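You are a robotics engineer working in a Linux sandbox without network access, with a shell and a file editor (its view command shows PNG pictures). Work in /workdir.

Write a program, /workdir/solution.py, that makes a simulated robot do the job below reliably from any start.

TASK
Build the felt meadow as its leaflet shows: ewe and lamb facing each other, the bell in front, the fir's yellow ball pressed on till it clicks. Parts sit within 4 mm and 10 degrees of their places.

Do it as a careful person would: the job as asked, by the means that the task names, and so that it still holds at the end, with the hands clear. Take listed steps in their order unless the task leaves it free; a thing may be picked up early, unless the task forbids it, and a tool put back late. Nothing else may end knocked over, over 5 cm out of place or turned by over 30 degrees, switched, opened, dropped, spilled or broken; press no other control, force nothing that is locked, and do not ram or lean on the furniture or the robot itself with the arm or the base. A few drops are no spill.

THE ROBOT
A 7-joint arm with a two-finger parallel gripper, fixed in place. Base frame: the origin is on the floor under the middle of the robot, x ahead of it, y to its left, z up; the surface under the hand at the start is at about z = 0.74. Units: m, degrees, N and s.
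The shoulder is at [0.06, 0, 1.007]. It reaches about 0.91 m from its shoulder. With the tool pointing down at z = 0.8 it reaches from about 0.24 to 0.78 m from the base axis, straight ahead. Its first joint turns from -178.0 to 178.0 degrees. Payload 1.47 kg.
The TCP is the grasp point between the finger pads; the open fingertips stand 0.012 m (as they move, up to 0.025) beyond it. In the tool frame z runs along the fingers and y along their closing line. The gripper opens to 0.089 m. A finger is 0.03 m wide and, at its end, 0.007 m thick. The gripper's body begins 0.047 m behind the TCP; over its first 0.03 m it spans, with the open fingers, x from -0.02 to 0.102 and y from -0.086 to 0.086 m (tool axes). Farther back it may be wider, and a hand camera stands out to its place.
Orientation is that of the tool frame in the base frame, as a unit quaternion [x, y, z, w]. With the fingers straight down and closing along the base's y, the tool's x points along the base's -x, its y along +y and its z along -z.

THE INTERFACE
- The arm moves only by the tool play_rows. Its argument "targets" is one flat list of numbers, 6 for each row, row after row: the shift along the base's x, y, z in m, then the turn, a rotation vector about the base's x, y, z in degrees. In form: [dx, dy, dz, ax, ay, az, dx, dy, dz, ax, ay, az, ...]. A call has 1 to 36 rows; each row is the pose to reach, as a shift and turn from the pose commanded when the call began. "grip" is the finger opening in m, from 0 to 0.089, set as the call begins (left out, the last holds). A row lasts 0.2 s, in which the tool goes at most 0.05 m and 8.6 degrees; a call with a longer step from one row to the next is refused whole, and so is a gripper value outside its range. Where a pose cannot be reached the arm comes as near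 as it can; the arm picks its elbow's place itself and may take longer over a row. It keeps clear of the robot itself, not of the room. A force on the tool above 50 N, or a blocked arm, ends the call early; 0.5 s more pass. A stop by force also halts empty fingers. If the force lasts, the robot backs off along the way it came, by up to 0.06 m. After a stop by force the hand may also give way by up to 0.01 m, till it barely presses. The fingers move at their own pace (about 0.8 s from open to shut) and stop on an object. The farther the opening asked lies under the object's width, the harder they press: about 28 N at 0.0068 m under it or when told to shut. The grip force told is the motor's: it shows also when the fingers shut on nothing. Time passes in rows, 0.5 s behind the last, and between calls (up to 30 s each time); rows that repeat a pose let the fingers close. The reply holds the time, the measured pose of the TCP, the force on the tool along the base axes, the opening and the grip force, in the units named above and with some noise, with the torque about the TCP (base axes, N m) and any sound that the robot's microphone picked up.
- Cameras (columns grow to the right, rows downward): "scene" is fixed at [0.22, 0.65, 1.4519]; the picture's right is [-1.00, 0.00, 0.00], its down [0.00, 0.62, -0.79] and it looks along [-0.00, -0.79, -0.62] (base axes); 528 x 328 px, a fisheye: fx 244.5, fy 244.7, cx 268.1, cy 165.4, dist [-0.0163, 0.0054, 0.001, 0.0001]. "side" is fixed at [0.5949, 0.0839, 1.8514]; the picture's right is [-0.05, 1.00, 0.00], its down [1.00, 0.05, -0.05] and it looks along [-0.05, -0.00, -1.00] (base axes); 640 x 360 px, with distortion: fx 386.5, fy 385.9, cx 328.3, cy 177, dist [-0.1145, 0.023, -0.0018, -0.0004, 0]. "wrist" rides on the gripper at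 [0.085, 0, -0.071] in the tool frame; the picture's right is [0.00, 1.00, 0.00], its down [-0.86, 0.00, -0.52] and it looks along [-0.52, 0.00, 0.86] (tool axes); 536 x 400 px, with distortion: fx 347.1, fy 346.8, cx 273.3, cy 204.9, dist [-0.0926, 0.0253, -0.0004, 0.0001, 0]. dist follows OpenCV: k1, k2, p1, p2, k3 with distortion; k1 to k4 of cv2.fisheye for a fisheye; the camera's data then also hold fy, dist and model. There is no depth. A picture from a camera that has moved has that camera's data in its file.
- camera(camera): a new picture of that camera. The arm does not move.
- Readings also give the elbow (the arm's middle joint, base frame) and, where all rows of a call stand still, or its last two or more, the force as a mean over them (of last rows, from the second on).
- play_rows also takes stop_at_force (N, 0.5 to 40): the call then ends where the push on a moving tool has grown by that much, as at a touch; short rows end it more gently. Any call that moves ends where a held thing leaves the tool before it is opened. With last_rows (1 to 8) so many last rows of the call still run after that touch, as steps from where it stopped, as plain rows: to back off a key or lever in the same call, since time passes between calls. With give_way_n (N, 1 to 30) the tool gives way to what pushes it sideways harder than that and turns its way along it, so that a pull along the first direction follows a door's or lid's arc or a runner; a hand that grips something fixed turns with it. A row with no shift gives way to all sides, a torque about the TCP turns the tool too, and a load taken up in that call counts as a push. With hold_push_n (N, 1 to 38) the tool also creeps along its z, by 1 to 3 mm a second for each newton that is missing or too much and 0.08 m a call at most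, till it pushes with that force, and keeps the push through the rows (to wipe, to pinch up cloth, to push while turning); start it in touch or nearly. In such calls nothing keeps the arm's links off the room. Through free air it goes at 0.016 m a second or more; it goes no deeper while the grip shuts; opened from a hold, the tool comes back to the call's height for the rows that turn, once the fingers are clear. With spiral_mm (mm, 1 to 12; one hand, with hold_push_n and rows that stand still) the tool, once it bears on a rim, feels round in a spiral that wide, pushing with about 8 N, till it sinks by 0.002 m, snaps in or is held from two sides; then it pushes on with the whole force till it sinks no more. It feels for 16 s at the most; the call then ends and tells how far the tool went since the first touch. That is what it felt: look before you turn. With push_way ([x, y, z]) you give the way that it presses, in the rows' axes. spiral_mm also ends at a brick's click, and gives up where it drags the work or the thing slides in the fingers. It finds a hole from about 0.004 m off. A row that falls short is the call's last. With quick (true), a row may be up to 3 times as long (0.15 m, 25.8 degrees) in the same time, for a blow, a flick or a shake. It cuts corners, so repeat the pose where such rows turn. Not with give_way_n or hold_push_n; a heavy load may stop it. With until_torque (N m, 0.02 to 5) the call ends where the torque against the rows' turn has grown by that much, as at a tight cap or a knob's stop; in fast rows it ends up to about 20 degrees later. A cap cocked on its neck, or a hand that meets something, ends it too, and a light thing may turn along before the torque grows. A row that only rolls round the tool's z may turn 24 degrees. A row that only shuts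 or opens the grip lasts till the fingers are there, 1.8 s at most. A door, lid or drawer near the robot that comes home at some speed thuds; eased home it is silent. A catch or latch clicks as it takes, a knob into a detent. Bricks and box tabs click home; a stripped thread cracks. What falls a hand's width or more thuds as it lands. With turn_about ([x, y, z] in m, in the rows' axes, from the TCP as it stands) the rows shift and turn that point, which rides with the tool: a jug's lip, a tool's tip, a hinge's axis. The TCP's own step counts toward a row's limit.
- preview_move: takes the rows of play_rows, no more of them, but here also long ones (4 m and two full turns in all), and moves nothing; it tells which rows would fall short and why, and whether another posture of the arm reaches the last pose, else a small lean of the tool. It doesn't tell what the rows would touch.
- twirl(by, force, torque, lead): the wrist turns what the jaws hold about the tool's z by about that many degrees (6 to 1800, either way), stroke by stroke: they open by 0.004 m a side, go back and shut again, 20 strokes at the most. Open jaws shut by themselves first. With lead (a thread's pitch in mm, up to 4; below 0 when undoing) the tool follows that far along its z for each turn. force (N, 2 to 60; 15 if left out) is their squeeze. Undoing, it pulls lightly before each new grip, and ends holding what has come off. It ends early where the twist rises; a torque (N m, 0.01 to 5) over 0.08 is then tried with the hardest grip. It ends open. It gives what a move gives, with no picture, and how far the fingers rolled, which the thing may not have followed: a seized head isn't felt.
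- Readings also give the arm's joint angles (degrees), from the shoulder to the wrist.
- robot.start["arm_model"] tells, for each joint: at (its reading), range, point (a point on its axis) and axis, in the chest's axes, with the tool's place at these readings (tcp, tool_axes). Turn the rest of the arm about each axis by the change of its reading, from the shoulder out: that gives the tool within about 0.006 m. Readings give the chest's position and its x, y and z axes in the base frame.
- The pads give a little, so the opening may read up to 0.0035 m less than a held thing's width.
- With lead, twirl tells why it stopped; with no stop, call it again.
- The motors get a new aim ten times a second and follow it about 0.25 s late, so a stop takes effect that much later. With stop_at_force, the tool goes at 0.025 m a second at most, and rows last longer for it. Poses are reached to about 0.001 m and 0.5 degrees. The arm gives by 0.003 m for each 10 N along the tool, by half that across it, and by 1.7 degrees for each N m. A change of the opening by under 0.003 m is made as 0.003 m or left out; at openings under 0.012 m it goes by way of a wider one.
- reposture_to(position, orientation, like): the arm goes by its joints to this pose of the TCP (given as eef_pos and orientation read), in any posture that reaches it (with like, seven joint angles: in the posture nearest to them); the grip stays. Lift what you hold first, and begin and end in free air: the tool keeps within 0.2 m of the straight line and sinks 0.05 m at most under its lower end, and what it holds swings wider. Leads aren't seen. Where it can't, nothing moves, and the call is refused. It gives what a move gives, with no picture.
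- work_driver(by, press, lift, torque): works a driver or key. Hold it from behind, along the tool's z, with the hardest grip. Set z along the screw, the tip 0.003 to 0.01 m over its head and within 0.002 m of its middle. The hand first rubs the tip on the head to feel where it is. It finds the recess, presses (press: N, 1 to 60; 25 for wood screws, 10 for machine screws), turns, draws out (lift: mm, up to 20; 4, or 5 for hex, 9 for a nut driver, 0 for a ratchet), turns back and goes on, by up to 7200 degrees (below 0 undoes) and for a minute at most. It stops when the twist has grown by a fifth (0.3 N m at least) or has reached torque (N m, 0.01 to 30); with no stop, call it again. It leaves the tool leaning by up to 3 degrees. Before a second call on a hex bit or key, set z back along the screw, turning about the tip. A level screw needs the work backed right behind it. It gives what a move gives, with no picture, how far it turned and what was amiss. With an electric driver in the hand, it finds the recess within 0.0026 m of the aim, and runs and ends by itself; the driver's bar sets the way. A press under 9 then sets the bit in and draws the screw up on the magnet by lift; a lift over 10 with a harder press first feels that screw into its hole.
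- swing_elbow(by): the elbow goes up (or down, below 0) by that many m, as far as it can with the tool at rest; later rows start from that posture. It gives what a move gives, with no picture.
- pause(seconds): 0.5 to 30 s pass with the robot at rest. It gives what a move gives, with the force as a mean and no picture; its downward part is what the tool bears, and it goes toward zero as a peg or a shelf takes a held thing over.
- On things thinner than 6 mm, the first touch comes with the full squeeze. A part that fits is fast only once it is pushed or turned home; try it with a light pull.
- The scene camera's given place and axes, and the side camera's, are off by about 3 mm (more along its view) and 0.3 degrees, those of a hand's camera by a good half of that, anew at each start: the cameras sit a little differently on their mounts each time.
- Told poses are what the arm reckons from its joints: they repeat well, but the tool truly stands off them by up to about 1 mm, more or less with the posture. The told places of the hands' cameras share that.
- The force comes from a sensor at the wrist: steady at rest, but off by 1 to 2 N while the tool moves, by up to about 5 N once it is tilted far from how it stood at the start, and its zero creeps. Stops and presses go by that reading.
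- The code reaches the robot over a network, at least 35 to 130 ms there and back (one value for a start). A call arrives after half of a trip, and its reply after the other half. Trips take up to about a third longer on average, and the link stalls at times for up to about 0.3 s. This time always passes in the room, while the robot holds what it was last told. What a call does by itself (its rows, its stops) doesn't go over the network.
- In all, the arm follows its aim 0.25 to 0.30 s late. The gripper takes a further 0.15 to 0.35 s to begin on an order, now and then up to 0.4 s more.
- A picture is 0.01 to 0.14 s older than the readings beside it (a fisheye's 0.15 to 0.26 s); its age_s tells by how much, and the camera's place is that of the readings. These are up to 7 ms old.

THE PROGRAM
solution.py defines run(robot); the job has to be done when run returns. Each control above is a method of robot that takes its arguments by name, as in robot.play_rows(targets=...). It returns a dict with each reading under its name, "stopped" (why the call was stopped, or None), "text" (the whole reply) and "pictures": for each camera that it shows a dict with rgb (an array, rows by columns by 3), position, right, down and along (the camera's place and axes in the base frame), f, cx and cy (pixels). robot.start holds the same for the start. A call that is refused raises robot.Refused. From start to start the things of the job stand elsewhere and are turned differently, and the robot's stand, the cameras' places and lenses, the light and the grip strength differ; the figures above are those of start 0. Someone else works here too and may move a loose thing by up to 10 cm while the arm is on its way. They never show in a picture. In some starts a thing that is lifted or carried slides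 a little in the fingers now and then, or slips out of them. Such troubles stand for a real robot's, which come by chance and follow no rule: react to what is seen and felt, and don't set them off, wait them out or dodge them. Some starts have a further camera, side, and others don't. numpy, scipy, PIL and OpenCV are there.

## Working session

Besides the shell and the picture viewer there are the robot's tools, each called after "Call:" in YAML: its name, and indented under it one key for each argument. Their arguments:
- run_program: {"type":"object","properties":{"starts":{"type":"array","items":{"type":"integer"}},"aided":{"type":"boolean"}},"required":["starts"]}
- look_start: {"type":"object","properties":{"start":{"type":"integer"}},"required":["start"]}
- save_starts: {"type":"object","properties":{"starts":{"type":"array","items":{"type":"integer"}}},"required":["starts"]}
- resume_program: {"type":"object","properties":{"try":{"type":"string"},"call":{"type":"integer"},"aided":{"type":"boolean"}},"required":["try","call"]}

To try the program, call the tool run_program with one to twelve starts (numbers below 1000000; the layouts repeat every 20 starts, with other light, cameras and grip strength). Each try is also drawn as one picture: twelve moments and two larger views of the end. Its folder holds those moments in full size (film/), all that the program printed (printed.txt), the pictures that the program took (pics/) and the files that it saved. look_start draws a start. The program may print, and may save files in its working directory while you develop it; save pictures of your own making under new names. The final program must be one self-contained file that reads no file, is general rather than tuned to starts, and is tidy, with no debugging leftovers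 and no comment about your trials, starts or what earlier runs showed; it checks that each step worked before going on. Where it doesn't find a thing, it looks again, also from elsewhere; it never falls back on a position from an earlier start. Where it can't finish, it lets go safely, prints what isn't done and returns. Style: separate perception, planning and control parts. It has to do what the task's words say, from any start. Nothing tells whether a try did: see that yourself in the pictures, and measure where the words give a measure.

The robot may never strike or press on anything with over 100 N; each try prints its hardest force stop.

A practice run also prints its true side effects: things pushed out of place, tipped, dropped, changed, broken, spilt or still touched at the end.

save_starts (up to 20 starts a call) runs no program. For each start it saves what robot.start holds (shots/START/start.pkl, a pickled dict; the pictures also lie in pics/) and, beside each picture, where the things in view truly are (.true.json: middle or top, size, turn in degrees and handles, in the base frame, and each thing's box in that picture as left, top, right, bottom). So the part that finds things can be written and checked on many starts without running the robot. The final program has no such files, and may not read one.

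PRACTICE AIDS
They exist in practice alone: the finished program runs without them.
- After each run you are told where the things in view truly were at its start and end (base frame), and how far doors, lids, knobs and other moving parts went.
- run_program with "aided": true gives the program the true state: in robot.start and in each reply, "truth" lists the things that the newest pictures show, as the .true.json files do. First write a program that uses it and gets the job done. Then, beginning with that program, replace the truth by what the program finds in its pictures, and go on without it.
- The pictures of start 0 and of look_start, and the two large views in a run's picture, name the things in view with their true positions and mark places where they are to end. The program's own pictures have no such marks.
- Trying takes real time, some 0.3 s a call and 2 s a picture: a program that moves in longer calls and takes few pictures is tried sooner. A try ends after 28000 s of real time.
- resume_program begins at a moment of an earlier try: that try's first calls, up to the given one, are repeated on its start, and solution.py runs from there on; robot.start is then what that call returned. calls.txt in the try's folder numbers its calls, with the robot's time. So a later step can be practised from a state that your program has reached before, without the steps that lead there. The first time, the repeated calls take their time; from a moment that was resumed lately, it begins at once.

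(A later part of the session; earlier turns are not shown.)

```bash
cd /workdir && cat src/25_scene.py src/40_arm.py
```

```text
class Scene:
    """What is known of the bench: the board, the slab and the small parts, loose or in their seats."""

    def __init__(self):
        self.tone, self.mount = None, CAMERA
        self.board = self.slab = self.ground = None
        self.things, self.seated = [], {}
        self.last_seen = {}         # for each part that has gone missing, the place where it was
        self.mistaken = []          # places where a close look did not show the part that is wanted now

    def lay_out(self, board, slab=None):
        self.board, self.slab = board, slab
        self.ground = Relief(board).plus(*self.others(*self.things))

    def others(self, *but):
        return [thing for thing in [self.board, self.slab] + self.things if thing and thing not in but]

    def relief(self, without=None):
        relief = self.ground.plus(*(thing for thing in self.things if thing is not without))
        if without:             # if it lies where the leaflet might stand, the leaflet stands farther back
            beyond = carry(relief.back @ without.pose, without.part.corners) @ (0, 1, -LEAFLET_LEAN)
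            relief.foot += np.clip(beyond.max() - 2 - relief.foot, 0, 20)
        return relief

    def loose(self, part):
        """The loose parts of a kind; those that lie about come before those on stands."""
        return sorted((thing for thing in self.things if thing.part is part and thing not in self.seated.values()),
                      key=self.on_stand)

    def lacks(self, part):
        return sum(thing.part is part for thing in self.things) < sum(seat.part is part for seat in SEATS)

    def base(self, seat):
        return next((thing for other, thing in self.seated.items() if other.part is seat.base), self.slab)

    def stack(self, base):
        """A thing and all that is seated on it."""
        riders = [thing for seat, thing in self.seated.items() if seat.base is base.part]
        return [base] + [thing for rider in riders for thing in self.stack(rider)]

    def move(self, base, to):
        by = to @ inverse(base.pose)
        for thing in self.stack(base):
            thing.pose = by @ thing.pose

    def forget(self, base):
        for thing in self.stack(base):
            self.things.remove(thing)
            self.last_seen[thing.part] = thing.middle
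        self.seated = {seat: thing for seat, thing in self.seated.items() if thing in self.things}

    def on_stand(self, thing):
        return thing.tilt < 8 and any(gap(thing.pose, self.board.pose @ at) < 4 for at in STANDS.get(thing.part, []))

    def floats(self, thing):
        """Whether a thing seems to stand upright in the air."""
        return thing.tilt < 8 and not self.on_stand(thing) and hovering(thing, self.ground) > 1.7

    def fit_on_stand(self, thing, views):
        """The fit of a part that stands in a hole or on a pin, where it can only lean or turn a little."""
        spread = (0.6, 0.6, 0.3, 1.2, 1.2, 0.01) if thing.part.round else (2, 2, 0.3, 0.5, 0.5, 15)
        fitted = refine(thing, views, self.others(thing), spread, (5, 3, 2, 2), pivot=np.zeros(3))
        return fitted, match(fitted, views, self.others(thing))

    def spot(self, part, views, least=0.0):
        """Looks in the views for a missing part: on its stands, on the bench and on top of other things."""
        for at in STANDS.get(part, []):
            start = Thing(part, self.board.pose @ at)
            if self.lacks(part) and all(gap(start.pose, thing.pose) > 6 for thing in self.things):
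                thing, rating = self.fit_on_stand(start, views)
                if rating.good:
                    self.things.append(thing)
        if self.lacks(part):
            found = (find(part, views, self.others(), self.ground, self.mistaken)
                     or find(part, views, self.others(), self.relief(), self.mistaken))
            if found and found[1].score > least:
                self.things.append(found[0])

    def take_stock(self, views):
        """Notes every loose part that these views show; those on stands and large ones first, as they hide others."""
        for thing in [thing for thing in self.things if thing not in self.seated.values()]:
            rating = match(thing, views, self.others(thing))
            if rating.seen > 0.5 and rating.fill < 0.4:
                self.forget(thing)
        for part in sorted({seat.part for seat in SEATS}, key=lambda part: (part not in STANDS, -part.areas.sum())):
            self.spot(part, views, 0.35 if part in (EWE, LAMB) else 0.5)

    def update(self, thing, views):
        """Fits a loose thing anew to close views; tells whether the fit is beyond doubt."""
        others = self.others(thing)
        if self.on_stand(thing):
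            fitted, rating = self.fit_on_stand(thing, views)
        else:
            relief = self.relief(thing) if hovering(thing, self.ground) > 12 else self.ground
            fitted, rating = locate(thing.part, views, thing.middle, others, relief, earlier=[thing])
        if not (rating.good and match(fitted, views[-1:], others).good):
            self.forget(thing)
            self.mistaken.append(thing.middle)
            self.spot(thing.part, views[-1:])
            raise Trouble(f"the {thing.part.name} is not where it was")
        thing.pose = fitted.pose
        return rating.score > 0.6 and not self.floats(thing)

    def fit_base(self, seat, view, held):
        """Fits anew what a part is about to go on; tells whether it is still about where it was."""
        base = self.base(seat)
        shape = Thing(LEGS.get(seat.part, base.part), base.pose)
        others = [other for other in self.others(base) if other.part.name != shape.part.name] + [held]
        pivot, spread = seat.at[:3, 3], (1.5, 1.5, 0.4, 0.7, 0.7, 2)
        if base.part is SLAB:
            spread = (1.0, 1.0, 0.01, 0.01, 0.01, 0.2)
        elif base.part is TRUNK:
            pivot, spread = np.zeros(3), (0.4, 0.4, 0.3, 2, 2, 0.01)
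        fitted = refine(shape, [view], others, spread, (8, 5, 3, 2, 2), pivot=pivot)
        there = match(fitted, [view], others).edge > (0.6 if seat.part in LEGS else 0.42)
        if there:
            self.move(base, fitted.pose)
        return there

    @staticmethod
    def fit_held(held, hold, view):
        """The fit of what the hand holds: as it was gripped, unless it has clearly slid or swung between the pads."""
        axes, spin = view.tool[:3, :3], 0.01 if held.part.round else 1

        def fit(spread, slide=0, swung=0):
            start = nudged(held.pose, np.r_[-slide * UP, swung * axes[:, 1]], carry(held.pose, hold.at))
            thing = refine(Thing(held.part, start), [view], [], spread, (6, 4, 3, 2), axes, np.array(hold.at))
            return thing, match(thing, [view], []).edge

        loose = (0.6, 0.3, 2.5, 0.5, 1.5, 1.5 * spin)
        moved = [fit(loose, slide) for slide in (-8, -4, 0, 4, 8)] + [fit(loose, 0, swung) for swung in (-7, -3, 3, 7)]
        best, edge = max(moved, key=lambda pair: pair[1] - 0.02 * gap(pair[0].pose, held.pose))
        if edge < 0.15:
            raise Trouble(f"the {held.part.name} has shifted in the hand")
        firm, firm_edge = fit((0.25, 0.3, 0.4, 0.3, 0.4, spin))
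        return best if edge > firm_edge + 0.14 else firm

    def fit_seated(self, seat, views):
        """How much too high a part stands in its seat; None if the views do not show it there."""
        goal, known = self.base(seat).pose @ seat.at, self.seated.get(seat)
        others = self.others(known)
        spread = (0.8, 0.8, 2.5, 1.5, 1.5, 0.01 if seat.part.round else 3)
        fits = [refine(Thing(seat.part, raised(goal, lift)), views, others, spread, pivot=np.array(seat.mouth))
                for lift in (0, 4, 8)]
        thing, rating = max(((fit, match(fit, views, others)) for fit in fits),
                            key=lambda pair: pair[1].score - 0.01 * gap(pair[0].pose, goal))
        shift = thing.middle - carry(goal, seat.part.middle)
        angle = angle_between(thing.pose[:3, 2], goal[:3, 2]) if seat.part.round else np.linalg.norm(swing(goal, thing.pose))
        shown = rating.fill > 0.9 and rating.edge > 0.25 if seat.part in (POMPOM, *TIERS) else rating.good
        if not shown or np.hypot(*shift[:2]) > (5 if seat.base is TRUNK else 3.3) or angle > 8 or shift[2] < -5:
            return None
        if known is None:
            self.things.append(thing)
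        self.seated.setdefault(seat, thing).pose = thing.pose
        return shift[2]


# ---------------------------------------------------------------------------------------------
# Control: the arm's moves and what it feels.
# ---------------------------------------------------------------------------------------------

class Dropped(Trouble):
    """What the hand held has slipped out."""


class Short(Trouble):
    """The arm has not reached the pose that it was told."""


class Arm:
    def __init__(self, robot):
        self.robot, self.model = robot, robot.start["arm_model"]
        self.clicked = False        # whether a click has been heard since the last part was taken
        self._read(robot.start)
        self.aim = self.pose        # the pose that the arm was last told to hold

    def _read(self, reply):
        self.pose = pose(1000 * np.array(reply["eef_pos"]), Rotation.from_quat(reply["orientation"]).as_matrix())
        self.force = np.array(reply.get("mean force", reply["force"]))
        self.opening, self.squeeze = 1000 * reply["grip_width"], reply["gripper_force"]
        self.joints, self.elbow = np.array(reply["joint angles"]), 1000 * np.array(reply["elbow"])
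        self.clicked |= any(word in reply.get("text", "").partition("heard")[2] for word in ("snap", "click"))

    @property
    def state(self):
        """The aim as (x, y, z, wrist, lean, roll), with the wrist's angle on the side where the joint is."""
        state = state_of(self.aim)
        state[3] = self.joints[6] + wrap(state[3] - self.joints[6])
        return state

    @property
    def wound_up(self):
        """Whether the elbow has sunk to one side, or the wrist's joints have turned against each other."""
        reach = flange(self.pose)
        swivel = angle_between(np.cross(reach, self.elbow - SHOULDER), np.cross(reach, UP))
        return swivel > 62 or abs(wrap(self.joints[6] - hand_angles(self.pose)[0])) > 70

    def reposture(self, joints):
        """Goes by the joints to a posture; tells whether there was a way."""
        tool = posed(self.model, joints)
        try:
            self._read(self.robot.reposture_to(position=(tool[:3, 3] / 1000).tolist(), like=joints.tolist(),
                                               orientation=Rotation.from_matrix(tool[:3, :3]).as_quat().tolist()))
        except self.robot.Refused:
            return False
        self.aim = tool if self._off(tool) < 1.5 else self.pose
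        return True

    def play(self, poses, opening=None, **options):
        """Goes through the poses, one a row; tells whether a touch that was asked for ended the move."""
        if opening is not None:
            options["grip"] = float(opening) / 1000
        for first in range(0, len(poses), 36):
            rows, start = np.array(poses[first:first + 36]), self.aim
            shifts = (rows[:, :3, 3] - start[:3, 3]) / 1000
            try:
                reply = self.robot.play_rows(targets=np.c_[shifts, swing(start, rows)].ravel().tolist(), **options)
            except self.robot.Refused as refusal:
                raise Trouble(f"a move was refused: {refusal}") from None
            self._read(reply)
            self.aim, stopped = rows[-1], reply["stopped"]
            if not stopped:
                continue
            self.aim = self.pose
            if "row's line" in stopped:
                way = unit(shifts[-1])
                self.aim = pose(start[:3, 3] + way * (way @ (self.pose[:3, 3] - start[:3, 3])), self.pose[:3, :3])
            if "as much as was asked" in stopped:
                return True
            raise (Dropped if "left the tool" in stopped else Trouble)(stopped)
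        return False

    def _off(self, goal):
        """How far the hand is from a pose; a degree counts as 1.5 mm."""
        return max(gap(self.pose, goal), 1.5 * np.linalg.norm(swing(self.pose, goal)))

    def travel(self, rows, opening=None):
        """Goes through free air and checks that it arrived."""
        self.play(rows + rows[-1:], opening)
        if self._off(rows[-1]) > 1.5:
            self.aim = self.pose
        if self._off(rows[-1]) > 6:
            raise Short("the arm falls short")

    def line(self, goal, step):
        return straight(self.state, state_of(goal), step)

    def slide(self, by, step=15):
        """Shifts the hand in a straight line, or as near to it as the arm reaches."""
        self.travel(self.line(within_reach(shifted(self.aim, by)), step))

    def feel(self, goal, force, step=5):
        """Goes toward a pose in a straight line; tells whether it touched something on the way."""
        return self.play(self.line(goal, step) + [goal], stop_at_force=force)

    def settle(self, goal):
        """Makes up for what is missing of a pose that the hand has all but reached."""
        for _ in range(3):
            if self._off(goal) > 0.65:
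                self.aim = self.pose
                self.play([goal, goal])

    def rest(self, at=None):
        """Stands still at a pose close by, and gives the force there."""
        self.play(3 * [self.aim if at is None else at])
        return self.force

    def grip(self, opening):
        self.play([self.aim], opening)

    def ease_shut(self, opening):
        """Closes lightly and waits, since the fingers may overshoot and open again before they come to rest."""
        still, widths = self.aim, []
        for _ in range(10):
            with suppress(Dropped):
                self.play(3 * [still], None if widths else opening)
            widths.append(self.opening)
            if len(widths) > 2 and np.ptp(widths[-3:]) < 0.3 and self.opening > opening - 0.9:
                break
        self.aim = still

    def pinch(self, width):
        """Squeezes a soft part to a width. The fingers make no small steps, so each new try begins from open."""
        wide, ask = self.opening, width - 0.6
        for again in range(4):
            if again:
                self.grip(wide)
            self.ease_shut(ask)
            if abs(self.opening - width) < 0.5:
                break
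            ask += 0.7 * np.clip(width - self.opening, -1, 1)

    def holds(self, hold):
        """Whether the fingers press on something that is about as wide as it should be."""
        return -6 < self.opening - hold.width < 3 and self.squeeze > (0.3 if hold.shut else 5)

    def keeps(self, hold):
        """Whether anything is still between the fingers; a light grip is tightened to tell."""
        with suppress(Dropped):
            if hold.shut:
                self.ease_shut(hold.shut - 4)
            self.rest()
        return self.opening > 3 and self.squeeze > 1

    def picture(self):
        return self.robot.camera(camera="wrist")["pictures"]["wrist"]
```

```bash
cd /workdir && cat src/50_job.py
```

```text
# ---------------------------------------------------------------------------------------------
# The job: survey the bench, then put each part in its seat in the leaflet's order.
# ---------------------------------------------------------------------------------------------

TRIES = 20                      # for each seat
PROBES = 8                      # touches on the rim of a hole before the hand looks again


class Job:
    def __init__(self, robot):
        self.arm, self.scene = Arm(robot), Scene()
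        self.held = self.hold = None        # the part in the hand, posed in the tool frame, and how it is held
        self.done = set()                   # the seats that have been checked
        self.tries, self.failures = Counter(), Counter()

    # Moving and looking

    @property
    def load(self):
        """The corners of what the hand holds, in the tool frame."""
        return carry(self.held.pose, self.held.part.corners) if self.held else np.zeros((0, 3))

    @property
    def ahead(self):
        """The yaw with which the camera looks across the board toward the robot's side."""
        return heading(-self.scene.board.pose[:3, 1])

    def go(self, goal, opening=None):
        """Takes the hand and its load to a pose; the fingers close in free air before, and open after."""
        arm, space = self.arm, Space(self.scene.relief())
        change = 0 if opening is None else opening - arm.opening
        if change < -3:
            lack = 8 - min(space.headroom(arm.aim[None], size)[0][0] for size in (arm.opening, opening))
            if lack > 0:
                arm.slide(UP * min(lack, 160), 30)
            arm.grip(opening)
        if arm.wound_up:
            with suppress(Trouble):
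                self.unwind(space)
        try:
            arm.travel(plan_route(space, arm.state, goal, arm.opening, self.load))
        except Short:
            self.unwind(space)
            arm.travel(plan_route(space, arm.state, goal, arm.opening, self.load))
        if change > 3:
            arm.grip(opening)

    def unwind(self, space):
        """The arm picks its postures itself and can wind itself up; it is set right high over the board."""
        arm = self.arm
        with suppress(Short):
            arm.travel(plan_route(space, arm.state, home_pose(self.scene.board), arm.opening, self.load))
        postures = plan_unwinding(space, arm.model, arm.joints, arm.opening, self.load)
        for joints in () if arm.reposture(postures[-1]) else postures:
            arm.reposture(joints)
        if arm.wound_up:
            raise Trouble("the arm does not unwind")

    def look(self):
        return View(self.arm.picture(), self.arm.pose, self.arm.opening, self.scene.tone, self.scene.mount)

    def look_at(self, target, yaws, dip, distance):
        tool = plan_view(Space(self.scene.relief()), target, np.array(yaws), dip, distance, self.load)
        self.go(tool, None if self.held else WIDEST)
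        view = self.look()
        if self.held:
            view.clear &= ~view.shadow([carry(view.tool, self.load)], 5)
        return view

    def look_again(self, target, views):
        """Adds a close view of a point from a side that none of these views has."""
        taken = np.array([heading(-view.tool[:3, 0]) for view in views] or [heading(-self.arm.aim[:3, 0])])
        apart = 65 if len(taken) == 1 else 125
        yaws = np.r_[taken + apart, taken - apart]
        fresh = [yaw for yaw in yaws if abs(wrap(yaw - taken)).min() > 0.7 * apart]
        views.append(self.look_at(target, fresh or yaws, 58, 175))

    # The survey

    def find_board(self):
        """Looks down from high up, in a fan round the robot, till the whole board has been seen."""
        arm, scene, views = self.arm, self.scene, []
        arm.slide(UP * max(1100 - arm.aim[2, 3], 1), ROW_SHIFT)
        for bearing in (20, 50, -10, 80, -40, 110, -70):
            target = SHOULDER * (1, 1, 0) + turn(UP, bearing) @ (490, 0, MAT_TOP)
            arm.travel(arm.line(view_pose(target, bearing + 180, 92, 570), ROW_SHIFT), WIDEST)
            picture = arm.picture()
            scene.tone = board_tone(picture["rgb"]) if scene.tone is None else scene.tone
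            if scene.tone is not None:
                views.append(View(picture, arm.pose, arm.opening, scene.tone, scene.mount))
                found = rectangle(views, "mat", MAT_TOP)
                if found and abs(np.array(found[1]) - np.ptp(BOARD.corners, axis=0)[:2]).max() < 20:
                    facing = 180 * (carry(inverse(found[0]), SHOULDER)[1] > 0)
                    return scene.lay_out(Thing(BOARD, found[0] @ pose((0, 0, TABLE_TOP - MAT_TOP), turn(UP, facing))))
        raise Trouble("the board is not to be seen")

    def scan(self, aside, height):
        """Pictures of the whole board from above."""
        spots = [carry(self.scene.board.pose, (x, -10, MAT_TOP - TABLE_TOP)) for x in (-340, -170, 0, 170, 320)]
        if gap(pose(spots[-1]), self.arm.pose) < gap(pose(spots[0]), self.arm.pose):
            spots.reverse()
        return [self.look_at(spot, [self.ahead + aside], 90, height) for spot in spots]

    def round_the_slab(self, dip, distance):
        """Pictures of the slab from three sides."""
        middle = raised(self.scene.slab.pose, SLAB_HEIGHT)[:3, 3]
        return [self.look_at(middle, [self.ahead + aside], dip + more, distance) for aside, more in ((-75, 0), (0, 12), (75, 0))]

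    def survey(self):
        """Measures the camera's mount, the board and the slab; gives the pictures."""
        scene = self.scene
        for aside in (0, 40, -40):
            views = self.scan(aside, 380)
            if scene.slab is None:
                scene.mount = calibrate(views)
            board, slab = flat_thing(BOARD, views, TABLE_TOP), flat_thing(SLAB, views, MAT_TOP, scene.slab)
            if board and slab:
                break
        else:
            raise Trouble("the slab is not to be seen")
        if scene.slab:
            scene.move(scene.slab, slab.pose)
        scene.lay_out(board, slab)
        close = self.round_the_slab(70, 300)
        scene.move(slab, refine(slab, close, scene.things, (2, 2, 0.01, 0.01, 0.01, 1), (4, 3, 2)).pose)
        return views + close

    def search(self, seat):
        """The loose part for a seat, or None if it turns out to sit there.
        A missing part is looked for where it last was, and then everywhere."""
        scene, part = self.scene, seat.part
        if scene.lacks(part) and part in scene.last_seen:
            spot = np.r_[scene.last_seen.pop(part)[:2], MAT_TOP]
            near_seat = np.linalg.norm((spot - (scene.base(seat).pose @ seat.at)[:3, 3])[:2]) < 30
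            if near_seat and self.inspect(seat) is not None:
                return None
            scene.spot(part, [self.look_at(spot, [heading(SHOULDER - spot) + aside], 78, 290) for aside in (-50, 50)])
        for aside, height in ((0, 330), (60, 300), (-60, 300)):
            if not scene.loose(part) or scene.lacks(part) and not aside:
                scene.spot(part, self.scan(aside, height))
        if scene.loose(part):
            return scene.loose(part)[0]
        scene.mistaken.clear()
        if self.inspect(seat) is None:
            raise Trouble(f"the {part.name} is not to be seen")
        return None

    # Taking a part

    def choose(self, thing, seat, variety):
        """A grasp, and where to park the part unless it can go straight to its seat."""
        direct = seat_target(seat, self.scene.base(seat))
        grasp, target = plan_transfer(Space(self.scene.relief(thing)), thing, direct, self.arm.state[3], variety)
        return grasp, None if target is direct else target

    def hover(self, thing, grasp, above):
        """Brings the open fingers over a thing."""
        top = carry(thing.pose, thing.part.corners)[:, 2].max()
        self.go(within_reach(raised(grasp.tool, above + max(top - grasp.tool[2, 3], 0))), grasp.opening)

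    def approach(self, thing, seat, variety):
        """Measures a thing from the side and from right above, and from more sides while there is doubt.
        A ball is seen from low down all round, since its hole may point any way."""
        scene, views = self.scene, []
        grasp, parking = self.choose(thing, seat, variety)
        if not (grasp and scene.on_stand(thing)):
            yaw = heading(-grasp.tool[:3, 0] if grasp else SHOULDER - thing.middle)
            views.append(self.look_at(thing.middle, [yaw + 70, yaw - 70], 62, 170))
            scene.update(thing, views)
            grasp, parking = self.choose(thing, seat, variety)
        for aside in (-120, -40, 40, 120) if thing.part in BALLS else ():
            views.append(self.look_at(thing.middle, [heading(SHOULDER - thing.middle) + aside], 45, 170))
        for look in range(3):
            if grasp and look == 0:
                self.hover(thing, grasp, 45)
                views.append(self.look())
            else:
                self.look_again(thing.middle, views)
            sure = scene.update(thing, views)
            grasp, parking = self.choose(thing, seat, variety)
            if sure and grasp:
                break
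        return grasp, parking

    def sweep(self, thing, variety):
        """Nudges a thing that is hemmed in toward the open."""
        arm = self.arm
        tool, shift = plan_sweep(Space(self.scene.relief(thing)), thing, variety)
        self.go(within_reach(raised(tool, 45)), 0)
        if arm.feel(tool, 3):
            arm.slide(UP * 1.5)
        arm.feel(shifted(arm.aim, shift), 6)
        thing.pose = shifted(thing.pose, (arm.pose - tool)[:3, 3] * (0.6, 0.6, 0))
        arm.slide(UP * 25)

    def take(self, thing, grasp):
        arm, hold = self.arm, grasp.hold
        self.hover(thing, grasp, 30)
        if arm.feel(raised(grasp.tool, 25), 4) or arm.feel(raised(grasp.tool, 3), 4):
            raise Trouble(f"the fingers met something at the {thing.part.name}")
        arm.settle(raised(grasp.tool, 3))
        lying = thing.part in RODS and thing.tilt > 45      # a rod that lies is gripped from as low as can be
        if arm.feel(raised(grasp.tool, -2.5 * lying), 3, 1.5):
            arm.slide(UP * 0.7)
        (arm.pinch if hold.shut else arm.grip)(hold.shut)
        if not arm.holds(hold):
            arm.grip(grasp.opening)
            raise Trouble(f"the grip on the {thing.part.name} is not as planned")
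        held = inverse(arm.pose) @ grasp.tool @ grasp.held
        held[1, 3] -= carry(held, hold.at)[1]
        self.scene.forget(thing)
        self.held, self.hold, arm.clicked = Thing(thing.part, held), hold, False
        arm.slide(UP * 18, 6)

    # Putting it down

    def placing(self, target, stickiness):
        space = Space(self.scene.relief())
        return plan_placing(space, self.held.pose, self.hold.width, target, self.arm.state[3], stickiness)

    def release(self, opening):
        thing = Thing(self.held.part, self.arm.pose @ self.held.pose)
        self.arm.grip(opening)
        self.held = None
        self.scene.things.append(thing)
        return thing

    def park(self, targets):
        """Sets down what the hand holds on a free spot."""
        arm = self.arm
        placing = next(filter(None, (self.placing(target, 200) for target in targets)), None)
        if placing is None:
            raise Trouble(f"there is no way to set the {self.held.part.name} down")
        tool = raised(placing.goal @ inverse(self.held.pose), placing.short)
        self.go(raised(tool, 20))
        arm.feel(raised(tool, 0 if placing.short else -3), 3, 2.5)
        self.release(placing.opening)
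        arm.slide(UP * 20)

    def sight(self, seat):
        """Hovers over a seat and measures both it and the part in the hand; tells whether the seat is there."""
        arm, scene, held = self.arm, self.scene, self.held
        base = scene.base(seat)
        placing = self.placing(seat_target(seat, base), 200)
        if placing is None:
            raise Trouble(f"the {held.part.name} does not reach its seat as it is held")
        mouth = carry(base.pose @ seat.at, np.add(seat.mouth, UP * seat.depth))
        hover = raised(placing.goal @ inverse(held.pose), seat.depth + 35)
        self.go(within_reach(sighting(hover, self.load, mouth)))
        if not arm.holds(self.hold):
            raise Trouble(f"the {held.part.name} is not in the hand as planned")
        view = self.look()
        fitted = scene.fit_held(Thing(held.part, arm.pose @ held.pose), self.hold, view)
        held.pose = inverse(arm.pose) @ fitted.pose
        return scene.fit_base(seat, view, fitted)

    def line_up(self, entry, axis):
        """Brings the part in the hand to just above its seat."""
        arm = self.arm
        if arm.feel(within_reach(shifted(entry, axis * 15)), 5):
            raise Trouble(f"something is in the way of the {self.held.part.name}")
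        if not arm.feel(shifted(entry, axis * 4), 4):
            arm.settle(shifted(entry, axis * 4))

    def ease_on(self, seat, placing):
        """Lowers the lightly held ball over the trunk, step by step; tells whether it met nothing.
        A leaning trunk gives way only toward upright, so the ball is aimed a little to that side."""
        arm, axis = self.arm, self.scene.base(seat).pose[:3, 2]
        entry = shifted(placing.goal @ inverse(self.held.pose), axis * seat.depth - 0.3 * TRUNK.height * axis * (1, 1, 0))
        self.line_up(entry, axis)
        idle = arm.rest()
        for depth in np.minimum((1, 2, 3, 4, 5.5, 8), seat.depth - placing.short):
            if (arm.rest(shifted(entry, -axis * depth)) - idle) @ axis > 0.6:
                arm.slide(axis * (15 + depth), 5)
                return False
        return True

    def insert(self, seat, placing):
        """Lowers the part into its seat, and feels for the hole if it sits on the rim; tells whether it went in."""
        arm, axis = self.arm, self.scene.base(seat).pose[:3, 2]
        start = entry = shifted(placing.goal @ inverse(self.held.pose), axis * seat.depth)
        mouth, travel = carry(self.held.pose, seat.mouth), seat.depth - placing.short
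        touches, lags = [], []
        self.line_up(entry, axis)
        for _ in range(PROBES):
            for force in (3, 6):
                arm.feel(shifted(start, -axis * (travel + (0 if placing.short else 6))), force, 2)
                off = carry(arm.pose, mouth) - carry(entry, mouth)
                sunk = -off @ axis
                if sunk > travel - 1.5:
                    break
            if sunk > seat.enough:
                return True
            if sunk < -2.5 and not touches:     # the part hangs lower in the fingers than it seemed to
                self.held.pose = shifted(self.held.pose, sunk * axis @ arm.pose[:3, :3])
                break
            touches.append([*(off + axis * sunk)[:2], sunk])
            lags.append(touches[-1][:2] - (start - entry)[:2, 3])
            start = shifted(entry, [*next_probe(touches) - np.mean(lags, axis=0), 0])
            lifted = shifted(arm.aim, axis * max(2.5 + sunk, 2.5))
            arm.play(arm.line(lifted, 4) + [lifted] + 2 * [shifted(start, axis * max(2.5, 2.5 - sunk))])
        arm.slide(axis * 12)
        return False

    def put(self, seat):
        for _ in range(3):
            if not self.sight(seat):
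                self.survey()
                if not self.sight(seat):
                    raise Trouble(f"the {seat.base.name} is not where it was")
            placing = self.placing(seat_target(seat, self.scene.base(seat)), 10)
            if placing and (self.ease_on if seat.part is BALL else self.insert)(seat, placing):
                self.scene.seated[seat] = self.release(placing.opening)
                return self.arm.slide(UP * 20)
        raise Trouble(f"the {seat.part.name} does not go in")

    # Checking and pressing home

    def inspect(self, seat):
        """How much too high a part stands in its seat, seen from up to three sides; None if it is not there."""
        views, middle = [], carry(self.scene.base(seat).pose @ seat.at, seat.part.middle)
        for _ in range(3):
            self.look_again(middle, views)
            high = self.scene.fit_seated(seat, views)
            if high is not None and high < 2.8:
                break
        return high

    def press(self, seat, most):
        """Presses a part down with the shut fingertips, till it clicks or the force is this much."""
        arm, thing = self.arm, self.scene.seated[seat]
        axis = self.scene.base(seat).pose[:3, 2]
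        top = carry(thing.pose, np.add(seat.mouth, UP * thing.part.height))
        rots = np.array([hand_turn(heading(SHOULDER - top) + aside, lean) for aside, lean in product((0, -40, 40), range(0, -21, -4))])
        tools = pose(top - rots[..., 2] * fingertip(0), rots)
        tool = tools[reach_costs(tools, 10).argmin()]
        self.go(within_reach(raised(tool, 25)), 0)
        arm.feel(raised(tool, 4), 4)
        arm.settle(raised(tool, 4))
        idle, clicked = arm.force, arm.clicked
        arm.feel(shifted(tool, -axis * 14), 3, 1.5)
        for _ in range(30):
            off = tool[:3, 3] - arm.pose[:3, 3]
            if arm.clicked > clicked or (arm.force - idle) @ axis > most or off @ axis > 16:
                break
            arm.play(2 * [shifted(arm.aim, 0.7 * (off - axis * (off @ axis)) - 1.6 * axis)])
        arm.play([shifted(arm.aim, axis * rise) for rise in (8, 16, 24)])
        arm.aim = arm.pose

    def confirm(self, seat):
        """Checks that a part sits in its seat, and presses it home if it has to be."""
        for presses in range(4):
            high = self.inspect(seat)
            if high is None or seat.part in TIERS and high > 6:
                break
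            silent = seat.part is BALL and not self.arm.clicked and presses < 2
            if not silent and (high < 2.8 or seat.part in TIERS or presses > 1 and high < 3.8):
                self.scene.mistaken.clear()
                return self.done.add(seat)
            self.press(seat, 42 if seat.part is BALL else 8)
        self.scene.forget(self.scene.seated[seat])
        raise Trouble(f"the {seat.part.name} does not sit in its place")

    def review(self):
        """Looks the whole meadow over; seats that seem amiss have to be checked again."""
        views = self.round_the_slab(58, 330)
        for seat in SEATS:
            if seat not in self.missing() and seat.part not in (*RODS, *TIERS):
                high = self.scene.fit_seated(seat, views)
                if high is None or high > 3.5:
                    self.done.discard(seat)

    # The whole

    def step(self, seat, variety):
        """Takes a part to its seat and checks it there, or only sets it down so that it can be gripped anew."""
        thing = None if seat in self.scene.seated else self.search(seat)
        if thing:
            grasp, parking = self.approach(thing, seat, variety)
            if grasp is None:
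                self.sweep(thing, variety)
                raise Trouble(f"there was no way to grip the {thing.part.name}")
            self.take(thing, grasp)
            if parking:
                return self.park([parking])
            self.put(seat)
        self.confirm(seat)

    def free_the_hand(self):
        """After a trouble: backs off, and sets down what the hand still holds."""
        arm = self.arm
        for last_resort in (False, False, True):
            with suppress(Trouble):
                if self.held and not arm.keeps(self.hold):
                    self.scene.last_seen[self.held.part], self.held = arm.pose[:3, 3], None
                if self.held and last_resort:
                    arm.feel(raised(arm.aim, TABLE_TOP - arm.aim[2, 3]), 3)
                    self.release(min(self.hold.width + 10, WIDEST))
                arm.slide(UP * 25)
                if self.held:
                    thing = Thing(self.held.part, arm.pose @ self.held.pose)
                    self.park(parking_target(self.scene.relief(), thing, tilt) for tilt in TILTS)
                return

    def persist(self, action):
        """Does something that only looks, with up to three tries."""
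        for _ in range(2):
            try:
                return action()
            except Trouble as trouble:
                print(f"Trouble while looking: {trouble}")
                self.free_the_hand()
        return action()

    def missing(self):
        self.done &= set(self.scene.seated)
        return [seat for seat in SEATS if seat not in self.done]

    def work_on(self, seat):
        """One go at a seat. When much goes wrong, the whole bench is looked over anew."""
        self.tries[seat] += 1
        if self.tries[seat] > TRIES:
            raise Trouble(f"the {seat.part.name} could not be put in its place")
        try:
            self.step(seat, self.failures[seat] + self.tries[seat] // 4)
        except Trouble as trouble:
            print(f"Trouble with the {seat.part.name}: {trouble}")
            self.failures[seat] += 1
            self.free_the_hand()
            if self.failures[seat] % 4 == 0:
                self.scene.take_stock(self.persist(self.survey))
                self.persist(self.review)

    def build(self):
        self.persist(self.find_board)
        self.scene.take_stock(self.persist(self.survey))
        for review in (True, False):
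            while self.missing():
                self.work_on(self.missing()[0])
            if review:
                self.persist(self.review)
        self.arm.slide(UP * 60, 30)


def run(robot):
    job = Job(robot)
    try:
        job.build()
    except Trouble as trouble:
        print(f"Stopped: {trouble}")
    missing = [seat.part.name for seat in job.missing()]
    print("Not done: " + ", ".join(missing) if missing else "The meadow is built.")
```

```bash
cd /workdir && cat src/30_plan.py
```

```text
# ---------------------------------------------------------------------------------------------
# Planning: grasps, views and paths that the arm reaches and that keep the hand off everything.
# ---------------------------------------------------------------------------------------------

SHOULDER = np.array([60.0, 0.0, 1007.0])
FINGERS_DOWN = np.diag([-1.0, 1.0, -1.0])
LONGEST_STRETCH = 644.0
FINGER_GAPS = (8.0, 5.0, 3.5)   # room between an open finger and a part, best first
ROW_SHIFT, ROW_TURN = 45.0, 7.5
TILTS = (0, 15, 30, 45, 60, 75, 90, 120, 150, 180)      # at which a part may be set down, best first


def hand_turn(yaw, lean=0.0, roll=0.0):
    """The tool's orientation: the camera looks toward yaw, and more level the greater the lean."""
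    angles = np.stack(np.broadcast_arrays(yaw, np.negative(lean), roll), -1)
    return Rotation.from_euler("ZYX", angles, degrees=True).as_matrix() @ FINGERS_DOWN


def hand_angles(tools):
    """About the angle of the last joint, and the hand's lean and roll."""
    rot = tools[..., :3, :3] @ FINGERS_DOWN
    return (wrap(heading(tools[..., :3, 3] - SHOULDER) + 180 - heading(rot[..., 0])),
            np.degrees(np.arcsin(np.clip(rot[..., 2, 0], -1, 1))),
            np.degrees(np.arctan2(rot[..., 2, 1], rot[..., 2, 2])))


def flange(tools):
    """Where the hand joins the arm, seen from the shoulder."""
    return tools[..., :3, 3] - 247 * tools[..., :3, 2] - SHOULDER


def stretch(tools):
    """How far the arm's wrist has to be from its shoulder."""
    along, end = tools[..., :3, 2], flange(tools)
    outward = unit(end - along * (end * along).sum(-1, keepdims=True))
    return np.linalg.norm(end - 76 * outward, axis=-1)


def strain(tools):
    """How awkward these poses are for the arm; infinite where it cannot take them."""
    wrist, lean, roll = hand_angles(tools)
    length = stretch(tools)
    cost = (lean / 20) ** 2 + (roll / 12) ** 2 + (wrist / 110) ** 4 + np.maximum(length - 620, 0) / 8
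    clear = np.linalg.norm(flange(tools)[..., :2], axis=-1) > 200
    able = clear & (length < LONGEST_STRETCH) & (abs(wrist) < 135) & (abs(lean) < 61) & (abs(roll) < 31)
    return np.where(able, cost, np.inf)


def within_reach(tool):
    """The pose, drawn in toward the robot as far as the arm needs."""
    inward = unit((SHOULDER - tool[:3, 3]) * (1, 1, 0))
    tools = shifted(tool, np.outer(np.arange(0, 150, 3), inward))
    return tools[(stretch(tools) < LONGEST_STRETCH).argmax()]


def skin(corners, step):
    """Points all over the surface of a convex shape."""
    points = []
    for a, b, c in corners[ConvexHull(corners).simplices]:
        count = int(np.linalg.norm([b - a, c - a, c - b], axis=1).max() / step * 1.5) + 1
        i, j = np.nonzero(np.add.outer(range(count + 1), range(count + 1)) <= count)
        points.append(a + (np.outer(i, b - a) + np.outer(j, c - a)) / count)
    points = np.vstack(points)
    return np.vstack([corners, points[np.unique((points / step).round(), axis=0, return_index=True)[1]]])


@lru_cache(maxsize=None)
def hand_points(opening):
    """Points on the fingers' ends, and points on the rest of the hand."""
    shapes = fingers(opening)
    ends = [skin(corners, 4.5) for corners in shapes[::3]]
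    rest = [skin(corners, 13) for corners in shapes[1::3] + shapes[2::3] + HAND[:-2]]
    return np.float32(np.vstack(ends)), np.float32(np.vstack(rest + [skin(corners, 26) for corners in HAND[-2:]]))


class Relief:
    """The heights of the things on the bench, on a grid in the board's frame."""
    CELL = 1.5
    CORNER = np.array([-660.0, -480.0])
    SHAPE = (860, 600)

    def __init__(self, board, ground=None, foot=LEAFLET_FOOT):
        self.board, self.back, self.foot = board, inverse(board.pose), foot
        self.heights = np.full(self.SHAPE, TABLE_TOP, np.float32) if ground is None else ground.copy()

    def cells(self, points):
        flat = (points @ np.float32(self.back[:2, :3].T) + np.float32(self.back[:2, 3] - self.CORNER)) / self.CELL + 0.5
        return tuple(np.moveaxis(np.clip(flat, 0, np.subtract(self.SHAPE, 1)).astype(np.int32), -1, 0))

    def grid(self):
        """The places of the rows and of the columns in the board's frame."""
        return [corner + self.CELL * index for corner, index in zip(self.CORNER, np.ogrid[:self.SHAPE[0], :self.SHAPE[1]])]

    def height(self, points):
        return self.heights[self.cells(points)]

    def clearing(self, level):
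        """For each cell, how far it is from the nearest that is not at this level."""
        return cv2.distanceTransform(np.uint8(abs(self.heights - level) < 4), cv2.DIST_L2, 5) * self.CELL

    def on_table(self, point):
        x, y, _ = carry(self.back, point)
        return -500 < x < 425 and -190 < y < 218

    def plus(self, *things):
        out = Relief(self.board, self.heights, self.foot)
        for thing, piece in ((thing, piece) for thing in things for piece in thing.part.pieces if piece.faces is None):
            rows, columns = (np.arange(i.min(), i.max() + 1) for i in self.cells(carry(thing.pose, piece.corners)))
            cells = np.stack(np.meshgrid(rows, columns, indexing="ij"), -1).reshape(-1, 2)
            above = np.c_[cells * self.CELL + self.CORNER, np.full(len(cells), 500)]
            into = inverse(thing.pose) @ self.board.pose
            drops = piece.entry(carry(into, above), -into[:3, 2])
            index = tuple(cells.T)
            out.heights[index] = np.maximum(out.heights[index], self.board.pose[2, 3] + 500 - drops)
        return out


class Space:
    """Where the hand may be. A pose that clears the relief can be reached straight from above."""

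    def __init__(self, relief):
        self.relief = relief
        heights = np.maximum(relief.heights, furniture(*relief.grid(), relief.foot), dtype=np.float32)
        self.tight, self.roomy, self.wide = (
            cv2.dilate(heights, cv2.getStructuringElement(cv2.MORPH_ELLIPSE, (size, size))) for size in (3, 7, 11))

    def _above(self, tools, points, *maps):
        points = np.float32(points) @ np.float32(np.swapaxes(tools[:, :3, :3], 1, 2)) + np.float32(tools[:, None, :3, 3])
        cells = self.relief.cells(points)
        return [(points[..., 2] - heights[cells]).min(1) for heights in maps]

    def room(self, tools, opening):
        """How much lower the hand could go at each pose, and whether its fingers come close to something."""
        ends, rest = hand_points(round(opening))
        tight, roomy = self._above(tools, ends, self.tight, self.roomy)
        return np.minimum(tight - 0.7, self._above(tools, rest, self.wide)[0] - 3), roomy < np.minimum(tight - 2, 0)

    def headroom(self, tools, opening, load=np.zeros((0, 3))):
        """How far the hand, the gap between its fingers and its load are above everything near them,
        and how far above the board."""
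        ends, rest = hand_points(round(opening))
        between = box((-PAD, 0, PAD), np.linspace(-opening, opening, 9) / 2, (fingertip(opening),))
        points = np.vstack([ends[::3], rest, between, load])
        return self._above(tools, points, self.wide, np.broadcast_to(MAT_TOP, self.wide.shape))

    def hides(self, tools, targets):
        """Whether something stands between the camera and each target."""
        eyes = tools[:, :3, :3] @ CAMERA_AT + tools[:, :3, 3]
        points = targets + (eyes - targets) * np.linspace(0.15, 0.9, 30)[:, None, None]
        return (points[..., 2] < self.relief.height(points)).any(0)


def view_pose(target, yaw, dip, distance):
    rot = hand_turn(yaw, CAMERA_DIP - dip)
    along = rot @ [-np.cos(np.radians(CAMERA_DIP)), 0, np.sin(np.radians(CAMERA_DIP))]
    return pose(target - along * np.asarray(distance)[..., None] - rot @ CAMERA_AT, rot)


def plan_view(space, target, yaws, dip, distance, load):
    """The tool's pose for a look at a target, as near as may be to one of these yaws."""
    yaw, dips, scale = np.array(list(product(yaws[0] + np.arange(0, 360, 12), dip + np.arange(-8, 41, 8), (1, 1.2, 1.5, 2)))).T
    tools = view_pose(target, yaw, dips, distance * scale)
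    aside = abs(wrap(np.subtract.outer(yaw, yaws))).min(1)
    costs = 0.2 * strain(raised(tools, 15)) + (aside / 30) ** 2 + ((dips - dip) / 14) ** 2 + 4 * (scale - 1)
    costs += 6 * space.hides(tools, target)
    for chosen in np.array_split(np.argsort(costs), 12):
        near, low = space.headroom(tools[chosen], WIDEST, load)
        free = chosen[(near > 20) & (low > 75) & np.isfinite(costs[chosen])]
        if len(free):
            return tools[free[0]]
    raise Trouble("there is no place to look from")


def state_of(tool):
    """A pose as (x, y, z, wrist, lean, roll); paths run straight in these."""
    return np.r_[tool[:3, 3], hand_angles(tool)]


def tools_at(states):
    yaws = heading(states[:, :3] - SHOULDER) + 180 - states[:, 3]
    return pose(states[:, :3], hand_turn(yaws, states[:, 4], states[:, 5]))


def paced(states, step):
    """Tool poses, a row apart, along a line of states that lie close together."""
    turns = np.linalg.norm(swing(tools_at(states[:-1]), tools_at(states[1:])), axis=1)
    shifts = np.linalg.norm(np.diff(states[:, :3], axis=0), axis=1)
    effort = np.cumsum(np.r_[0, np.maximum(shifts / step, turns / ROW_TURN)])
    marks = np.linspace(0, effort[-1], int(effort[-1]) + 2)[1:]
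    return list(tools_at(np.column_stack([np.interp(marks, effort, column) for column in states.T])))


def straight(start, goal, step):
    return paced(np.linspace(start, goal, 30), step)


def arch(heights):
    """The lowest line over these heights that never sags."""
    index = np.arange(len(heights))
    top = np.sort(ConvexHull(np.c_[np.r_[index, 0, index[-1]], np.r_[heights, 0, 0]]).vertices)[:-2]
    return np.interp(index, top, heights[top])


def flight(space, start, goal, opening, load):
    """Rows that rise, cross over everything and come down; None if the arm cannot go that way."""
    length = np.linalg.norm((goal - start)[:2])
    share = np.linspace(0, 1, int(max(length / 8, abs(goal - start)[3:].max() / 3)) + 3)
    states = start + np.outer(share, goal - start)
    tools = tools_at(states)
    near, low = space.headroom(tools, opening, load)
    underway = np.minimum(share, 1 - share) * length > 60
    lift = arch(states[:, 2] + np.max([0 * near, 15 - near, np.where(underway, 80 - low, 0)], axis=0)) - states[:, 2]
    if stretch(raised(tools, lift)).max() > LONGEST_STRETCH + 5:
        return None
    states[:, 2] += lift
    rows = paced(states, ROW_SHIFT)
    if lift[0] > 2:
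        rise = straight(start, states[0], 30)
        rows = rise + rise[-1:] + rows
    if lift[-1] > 2:
        rows += rows[-1:] + straight(states[-1], goal, 25)
    return rows


def home_pose(board):
    """A pose high over the near side of the board, clear of everything."""
    bearing = heading(board.pose[:3, 3] - SHOULDER)
    return pose(SHOULDER * (1, 1, 0) + turn(UP, bearing) @ (410, 0, 1050), hand_turn(bearing + 180))


def posed(model, joints):
    """The tool's pose for each set of joint angles."""
    tools = pose(1000 * np.array(model["tcp"]), np.transpose(model["tool_axes"]))
    for k in reversed(range(7)):
        rots, point = turn(model["axis"][k], joints[..., k] - model["at"][k]), 1000 * np.array(model["point"][k])
        tools = pose(point - rots @ point, rots) @ tools
    return raised(tools, SHOULDER[2])


def plan_unwinding(space, model, joints, opening, load):
    """Postures that lead to one with the elbow up and the wrist straight.
    The hand swings out on the way, so the arm may have to be tucked in meanwhile."""
    rest = np.array([heading(space.relief.board.pose[:3, 3] - SHOULDER), -10, 0, 115, 0, 70, 0])
    share = np.linspace(0, 1, 25)[1:, None]
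    for tuck in (0, 1, 2):
        postures = joints + share * (rest - joints) + tuck * np.sin(np.pi * share) * (0, -20, 0, 12, 0, 0, 0)
        if space.headroom(posed(model, postures), opening, load)[0].min() > 60:
            return postures[1::2]
    raise Trouble("there is no room for the arm to unwind")


def plan_route(space, start, goal, opening, load):
    """Rows to the goal: straight over, or else by way of the open middle of the board, turning there."""
    end = state_of(goal)
    ways = [[start, end]]
    for x in (0, 200):
        hub = carry(space.relief.board.pose, (x, -110, 190))
        ways.append([start, np.r_[hub, start[3:]], np.r_[hub, end[3:]], end])
    for way in ways:
        legs = [flight(space, a, b, opening, load) for a, b in zip(way, way[1:])]
        if None not in legs:
            return sum(legs, [])[:-1] + [goal]
    raise Trouble("there is no free way")


@dataclass(eq=False)
class Grasp:
    hold: Hold
    tool: np.ndarray
    opening: float
    held: np.ndarray            # the part's pose in the tool frame


@dataclass(eq=False)
class Placing:
    goal: np.ndarray            # the part's pose
    opening: float
    short: float                # how far above its goal the part has to be let go


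@dataclass(eq=False)
class Target:
    """The poses in which a part may end, how far above them it first touches, and from where it may drop."""
    goals: np.ndarray
    depth: float = 6.0
    slack: float = 6.0


def twins(part):
    """The turns of a part that leave it as it was."""
    spins = pose(rot=turn(UP, np.arange(0, 360, 15 if part.round else 360)))
    flipped = pose((0, 0, part.height), turn([1.0, 0, 0], 180)) @ spins
    return np.vstack([spins, flipped]) if part.reversible else spins


def levelled(thing):
    """A thing's pose; a round one is spun till its y lies level, as the fingers then close along that."""
    return thing.pose @ pose(rot=turn(UP, heading(thing.pose[2, :3]))) if thing.part.round and thing.tilt > 20 else thing.pose


def pinches(thing):
    """Makeshift holds across a thing's middle as it lies, the narrowest first; they only serve to set it down anew."""
    part, holds = thing.part, []
    for line in turn(UP, np.arange(0, 360, 15))[:, 0] @ levelled(thing)[:3, :3]:
        width, slope = np.ptp(part.pieces[0].corners @ line), 90 - angle_between(line, UP)
        holds.append(Hold(part.middle, width, (5, 2), (heading(line),), (slope,), part.holds[0].shut))
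    return sorted((hold for hold in holds if hold.width < 70), key=lambda hold: hold.width)


def grips(holds):
    """Each way to grip by these holds: the hold, the tool's pose in the part's frame, and its cost."""
    for rank, hold in enumerate(holds):
        for way, roll, lean in product(hold.ways or (90,), hold.rolls, np.arange(-180, 180, 7.5)):
            rot = hand_turn(way - 90, 0, roll) @ turn([0, 1.0, 0], -lean)
            for slide, (shallow, bite) in product((0, 4, -4, 8, -8, 11.5, -11.5), enumerate(hold.bites)):
                at = hold.at + rot @ (slide, 0, bite - fingertip(hold.width))
                yield hold, pose(at, rot), 5 * rank + shallow + (slide / (5 if hold.shut else 8)) ** 2 + abs(roll) / 2


def clearances(shut_space, open_space, tools, width, slack=0.0, depth=1.0):
    """For each pose: the cost of the best opening, that opening, and how far short the hand has to stop."""
    shut, cramped = shut_space.room(tools, width)
    options = []
    for rank, spare in enumerate(FINGER_GAPS):
        opening = min(width + 2 * spare, WIDEST)
        room, close = open_space.room(tools, opening)
        short = np.maximum(-np.minimum(room, shut), 0)
        cost = 0.7 * rank + 1.5 * (close | cramped) + 4 * short / depth
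        options.append([np.where(short <= slack, cost, np.inf), np.full(len(tools), opening), short])
    options = np.array(options)
    return options[options[:, 0].argmin(0), :, np.arange(len(tools))].T


def reach_costs(tools, rise):
    return np.maximum(strain(tools), strain(raised(tools, rise)))


def place_costs(space, tools, width, target, goals):
    costs, openings, shorts = clearances(space, space, tools, width, target.slack, target.depth)
    return costs + 2 * space.hides(raised(tools, target.depth + 40), goals[:, :3, 3] + UP * (target.depth + 3)), openings, shorts


def plan_grasp(space, thing, holds, target, wrist, variety=0):
    """The best grasp of a thing that also lets the hand put it on the target, or None.
    After a failure, variety makes other grasps come first."""
    holds, local, own = zip(*grips(holds))
    local = np.array(local)[:, None]
    starts, beside = levelled(thing) @ twins(thing.part), Space(space.relief.plus(thing))
    rng, whim = np.random.default_rng(variety), min(variety, 3)
    picks, places = starts @ local, target.goals @ local
    pick_strain = reach_costs(picks, 25) + abs(hand_angles(picks)[0] - wrist) / 150 + rng.random(len(starts)) * whim
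    place_strain = reach_costs(places, target.depth + 15)
    own = own + rng.random(len(own)) * whim
    bounds = own + pick_strain.min(1) + place_strain.min(1)
    best, least = None, np.inf
    for k in np.argsort(bounds):
        if bounds[k] >= least:
            break
        a, b = (np.flatnonzero(costs[k] - costs[k].min() < least - bounds[k]) for costs in (pick_strain, place_strain))
        taking, openings, _ = clearances(space, beside, picks[k, a], holds[k].width)
        if taking.min() + bounds[k] >= least:
            continue
        putting = place_costs(space, places[k, b], holds[k].width, target, target.goals[b])[0]
        turning = abs(np.subtract.outer(hand_angles(picks[k, a])[0], hand_angles(places[k, b])[0])) / 200
        totals = own[k] + np.add.outer(taking + pick_strain[k, a], putting + place_strain[k, b]) + turning
        if totals.min() < least:
            least, i = totals.min(), totals.min(1).argmin()
            best = Grasp(holds[k], picks[k, a[i]], openings[i], inverse(local[k, 0]))
    return best


def plan_placing(space, held, width, target, wrist, stickiness=200):
    """The best way to put what the hand holds on the target, or None."""
    tools = target.goals @ inverse(held)
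    costs, openings, shorts = place_costs(space, tools, width, target, target.goals)
    costs = costs + reach_costs(tools, target.depth + 15) + abs(hand_angles(tools)[0] - wrist) / stickiness
    best = costs.argmin()
    return Placing(target.goals[best], openings[best], shorts[best]) if np.isfinite(costs[best]) else None


def seat_target(seat, base):
    return Target(base.pose @ seat.at @ twins(seat.part), seat.depth, seat.depth - seat.enough)


def freest_spot(relief, thing):
    """A place on the board with room for a thing, in easy reach and not far from where it is."""
    (x, y), free = relief.grid(), relief.clearing(MAT_TOP)
    spots = carry(relief.board.pose, np.stack(np.broadcast_arrays(x, y, MAT_TOP - TABLE_TOP), -1)[::4, ::4])
    merit = (np.minimum(free[::4, ::4], thing.part.radius + 35) - np.linalg.norm(spots - thing.middle, axis=-1) / 60
             - np.maximum(np.linalg.norm((spots - SHOULDER)[..., :2], axis=-1) - 600, 0) / 4)
    return spots.reshape(-1, 3)[merit.argmax()]


def on_spot(part, rots, spot):
    """The poses in which a part rests on a spot with these orientations."""
    at = spot - rots @ part.middle
    at[:, 2] = spot[2] - (rots[:, 2] @ part.corners.T).min(1)
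    return pose(at, rots)


def parking_target(relief, thing, tilt):
    """Ways to set a thing down so tilted. A ball that would roll away is laid on a hole of the empty rack."""
    spot = carry(relief.board.pose, CRADLE) if thing.part in BALLS and tilt > 30 else freest_spot(relief, thing)
    tips = turn([[1.0, 0, 0], [-1, 0, 0], [0, 1, 0], [0, -1, 0]][:4 if tilt else 1], tilt)
    return Target(on_spot(thing.part, (turn(UP, np.arange(0, 360, 15))[:, None] @ tips).reshape(-1, 3, 3), spot))


def layovers(space, thing, targets):
    """Ways to lay a thing on a free spot as it lies now, but so turned that it can be gripped for a target."""
    spot = freest_spot(space.relief, thing)
    yaws = heading(SHOULDER - spot) - heading(thing.pose[:3, 2]) + np.array([0, 45, -45, 90, -90, 135, -135, 180])
    for goal in on_spot(thing.part, turn(UP, yaws) @ levelled(thing)[:3, :3], spot):
        if any(plan_grasp(space, Thing(thing.part, goal), thing.part.holds, target, 0) for target in targets):
            yield Target(goal[None])


def plan_transfer(space, thing, seat, wrist, variety):
    """A grasp and where the thing goes with it: to its seat, or else to a free spot to be gripped anew.
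    A tipped part is stood up first where it can stand, or let go so tilted that it rights itself."""
    parking = {tilt: parking_target(space.relief, thing, tilt) for tilt in TILTS}
    nearer = [parking[tilt] for tilt in TILTS if tilt <= min(max(thing.tilt - 20, 0), thing.part.steepest)]
    targets = [seat] + nearer
    if thing.tilt > 8 and thing.part not in RODS:
        targets = nearer[:1] + [seat] * (thing.tilt < 35) + nearer[1:]
    for holds, places in ((thing.part.holds, chain(targets, layovers(space, thing, targets), parking.values())),
                          (pinches(thing), () if thing.part in RODS else parking.values())):
        for target in places:
            grasp = plan_grasp(space, thing, holds, target, wrist, variety)
            if grasp:
                return grasp, target
    return None, None


def plan_sweep(space, thing, variety):
    """Where the shut fingertips start behind a thing that cannot be gripped, and the shift that sweeps it toward the open."""
    relief, points = space.relief, carry(thing.pose, thing.part.dots)
    beside, free, rng = Space(relief.plus(thing)), relief.clearing(MAT_TOP), np.random.default_rng(variety)
    spin, lean, roll, behind, aside = np.array(list(product(
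        range(0, 360, 90), range(-30, 31, 15), (0, -15, 15), np.arange(4, thing.part.radius + 20, 4), (0, -9, 9)))).T
    options = []
    for yaw in range(0, 360, 30):
        shift, rots = turn(UP, yaw) @ (26, 0, 0), hand_turn(yaw + spin, lean, roll)
        tools = pose(thing.middle - np.c_[behind, aside, 0 * aside] @ turn(UP, yaw).T - rots[..., 2] * fingertip(0), rots)
        room = np.min([beside.room(tools, 0)[0]] + [space.room(shifted(tools, k * shift), 0)[0] for k in (0.5, 1)], axis=0) - 1
        bite = points[:, 2].max() - thing.middle[2] + room
        costs = np.where(bite > 3, reach_costs(tools, 25) + behind / 8 + abs(aside) / 3 - np.minimum(bite, 15), np.inf)
        jam = np.maximum(space.tight[relief.cells(points + shift)] - points[:, 2], 0).mean()
        costs += 3 * jam - min(free[relief.cells(thing.middle + shift)], 40) / 4 + 2 * variety * rng.random()
        options.append((costs.min(), raised(tools, -room)[costs.argmin()], shift))
    cost, tool, shift = min(options, key=lambda option: option[0])
    if np.isinf(cost):
        raise Trouble(f"there is no way to get at the {thing.part.name}")
    return tool, shift


def sighting(tool, load, point):
    """The tool's pose drawn aside till the camera sees a point past the fingers and their load."""
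    def bearing(points):
        return np.degrees(np.arctan2(CAMERA_AT[0] - points[..., 0], points[..., 2] - CAMERA_AT[2]))

    edge = bearing(np.vstack([load, box((PAD,), (0,), (-10, 25))])).min()
    for back in range(0, 80, 5):
        aside = shifted(tool, -back * unit(tool[:3, 0] * (1, 1, 0)))
        if bearing(carry(inverse(aside), point)) < edge - 5:
            break
    return aside


def next_probe(touches):
    """Where to feel for a hole next, after touches at (x, y, depth) round the place where it was seen.
    Where the hole's mouth is bevelled, a part sinks the deeper the nearer it is to the middle."""
    spots, touches = np.mgrid[-3:3.1:0.2, -3:3.1:0.2].reshape(2, -1).T, np.array(touches)
    off, misfit = np.linalg.norm(spots[:, None] - touches[:, :2], axis=2), np.inf
    for bevel, doubt in ((2, 0), (0, 3)):
        rims = touches[:, 2] - np.maximum(bevel - off, 0)
        rim = rims.mean(1)
        misfit = np.minimum(misfit, doubt + 2 * np.log1p(((rims - rim[:, None]) / 0.35) ** 2).sum(1) + (rim / 1.2) ** 2)
    return spots[(misfit + ((spots / 1.2) ** 2).sum(1) + 12 * np.exp(-(off / 0.55) ** 2).sum(1)).argmin()]
```

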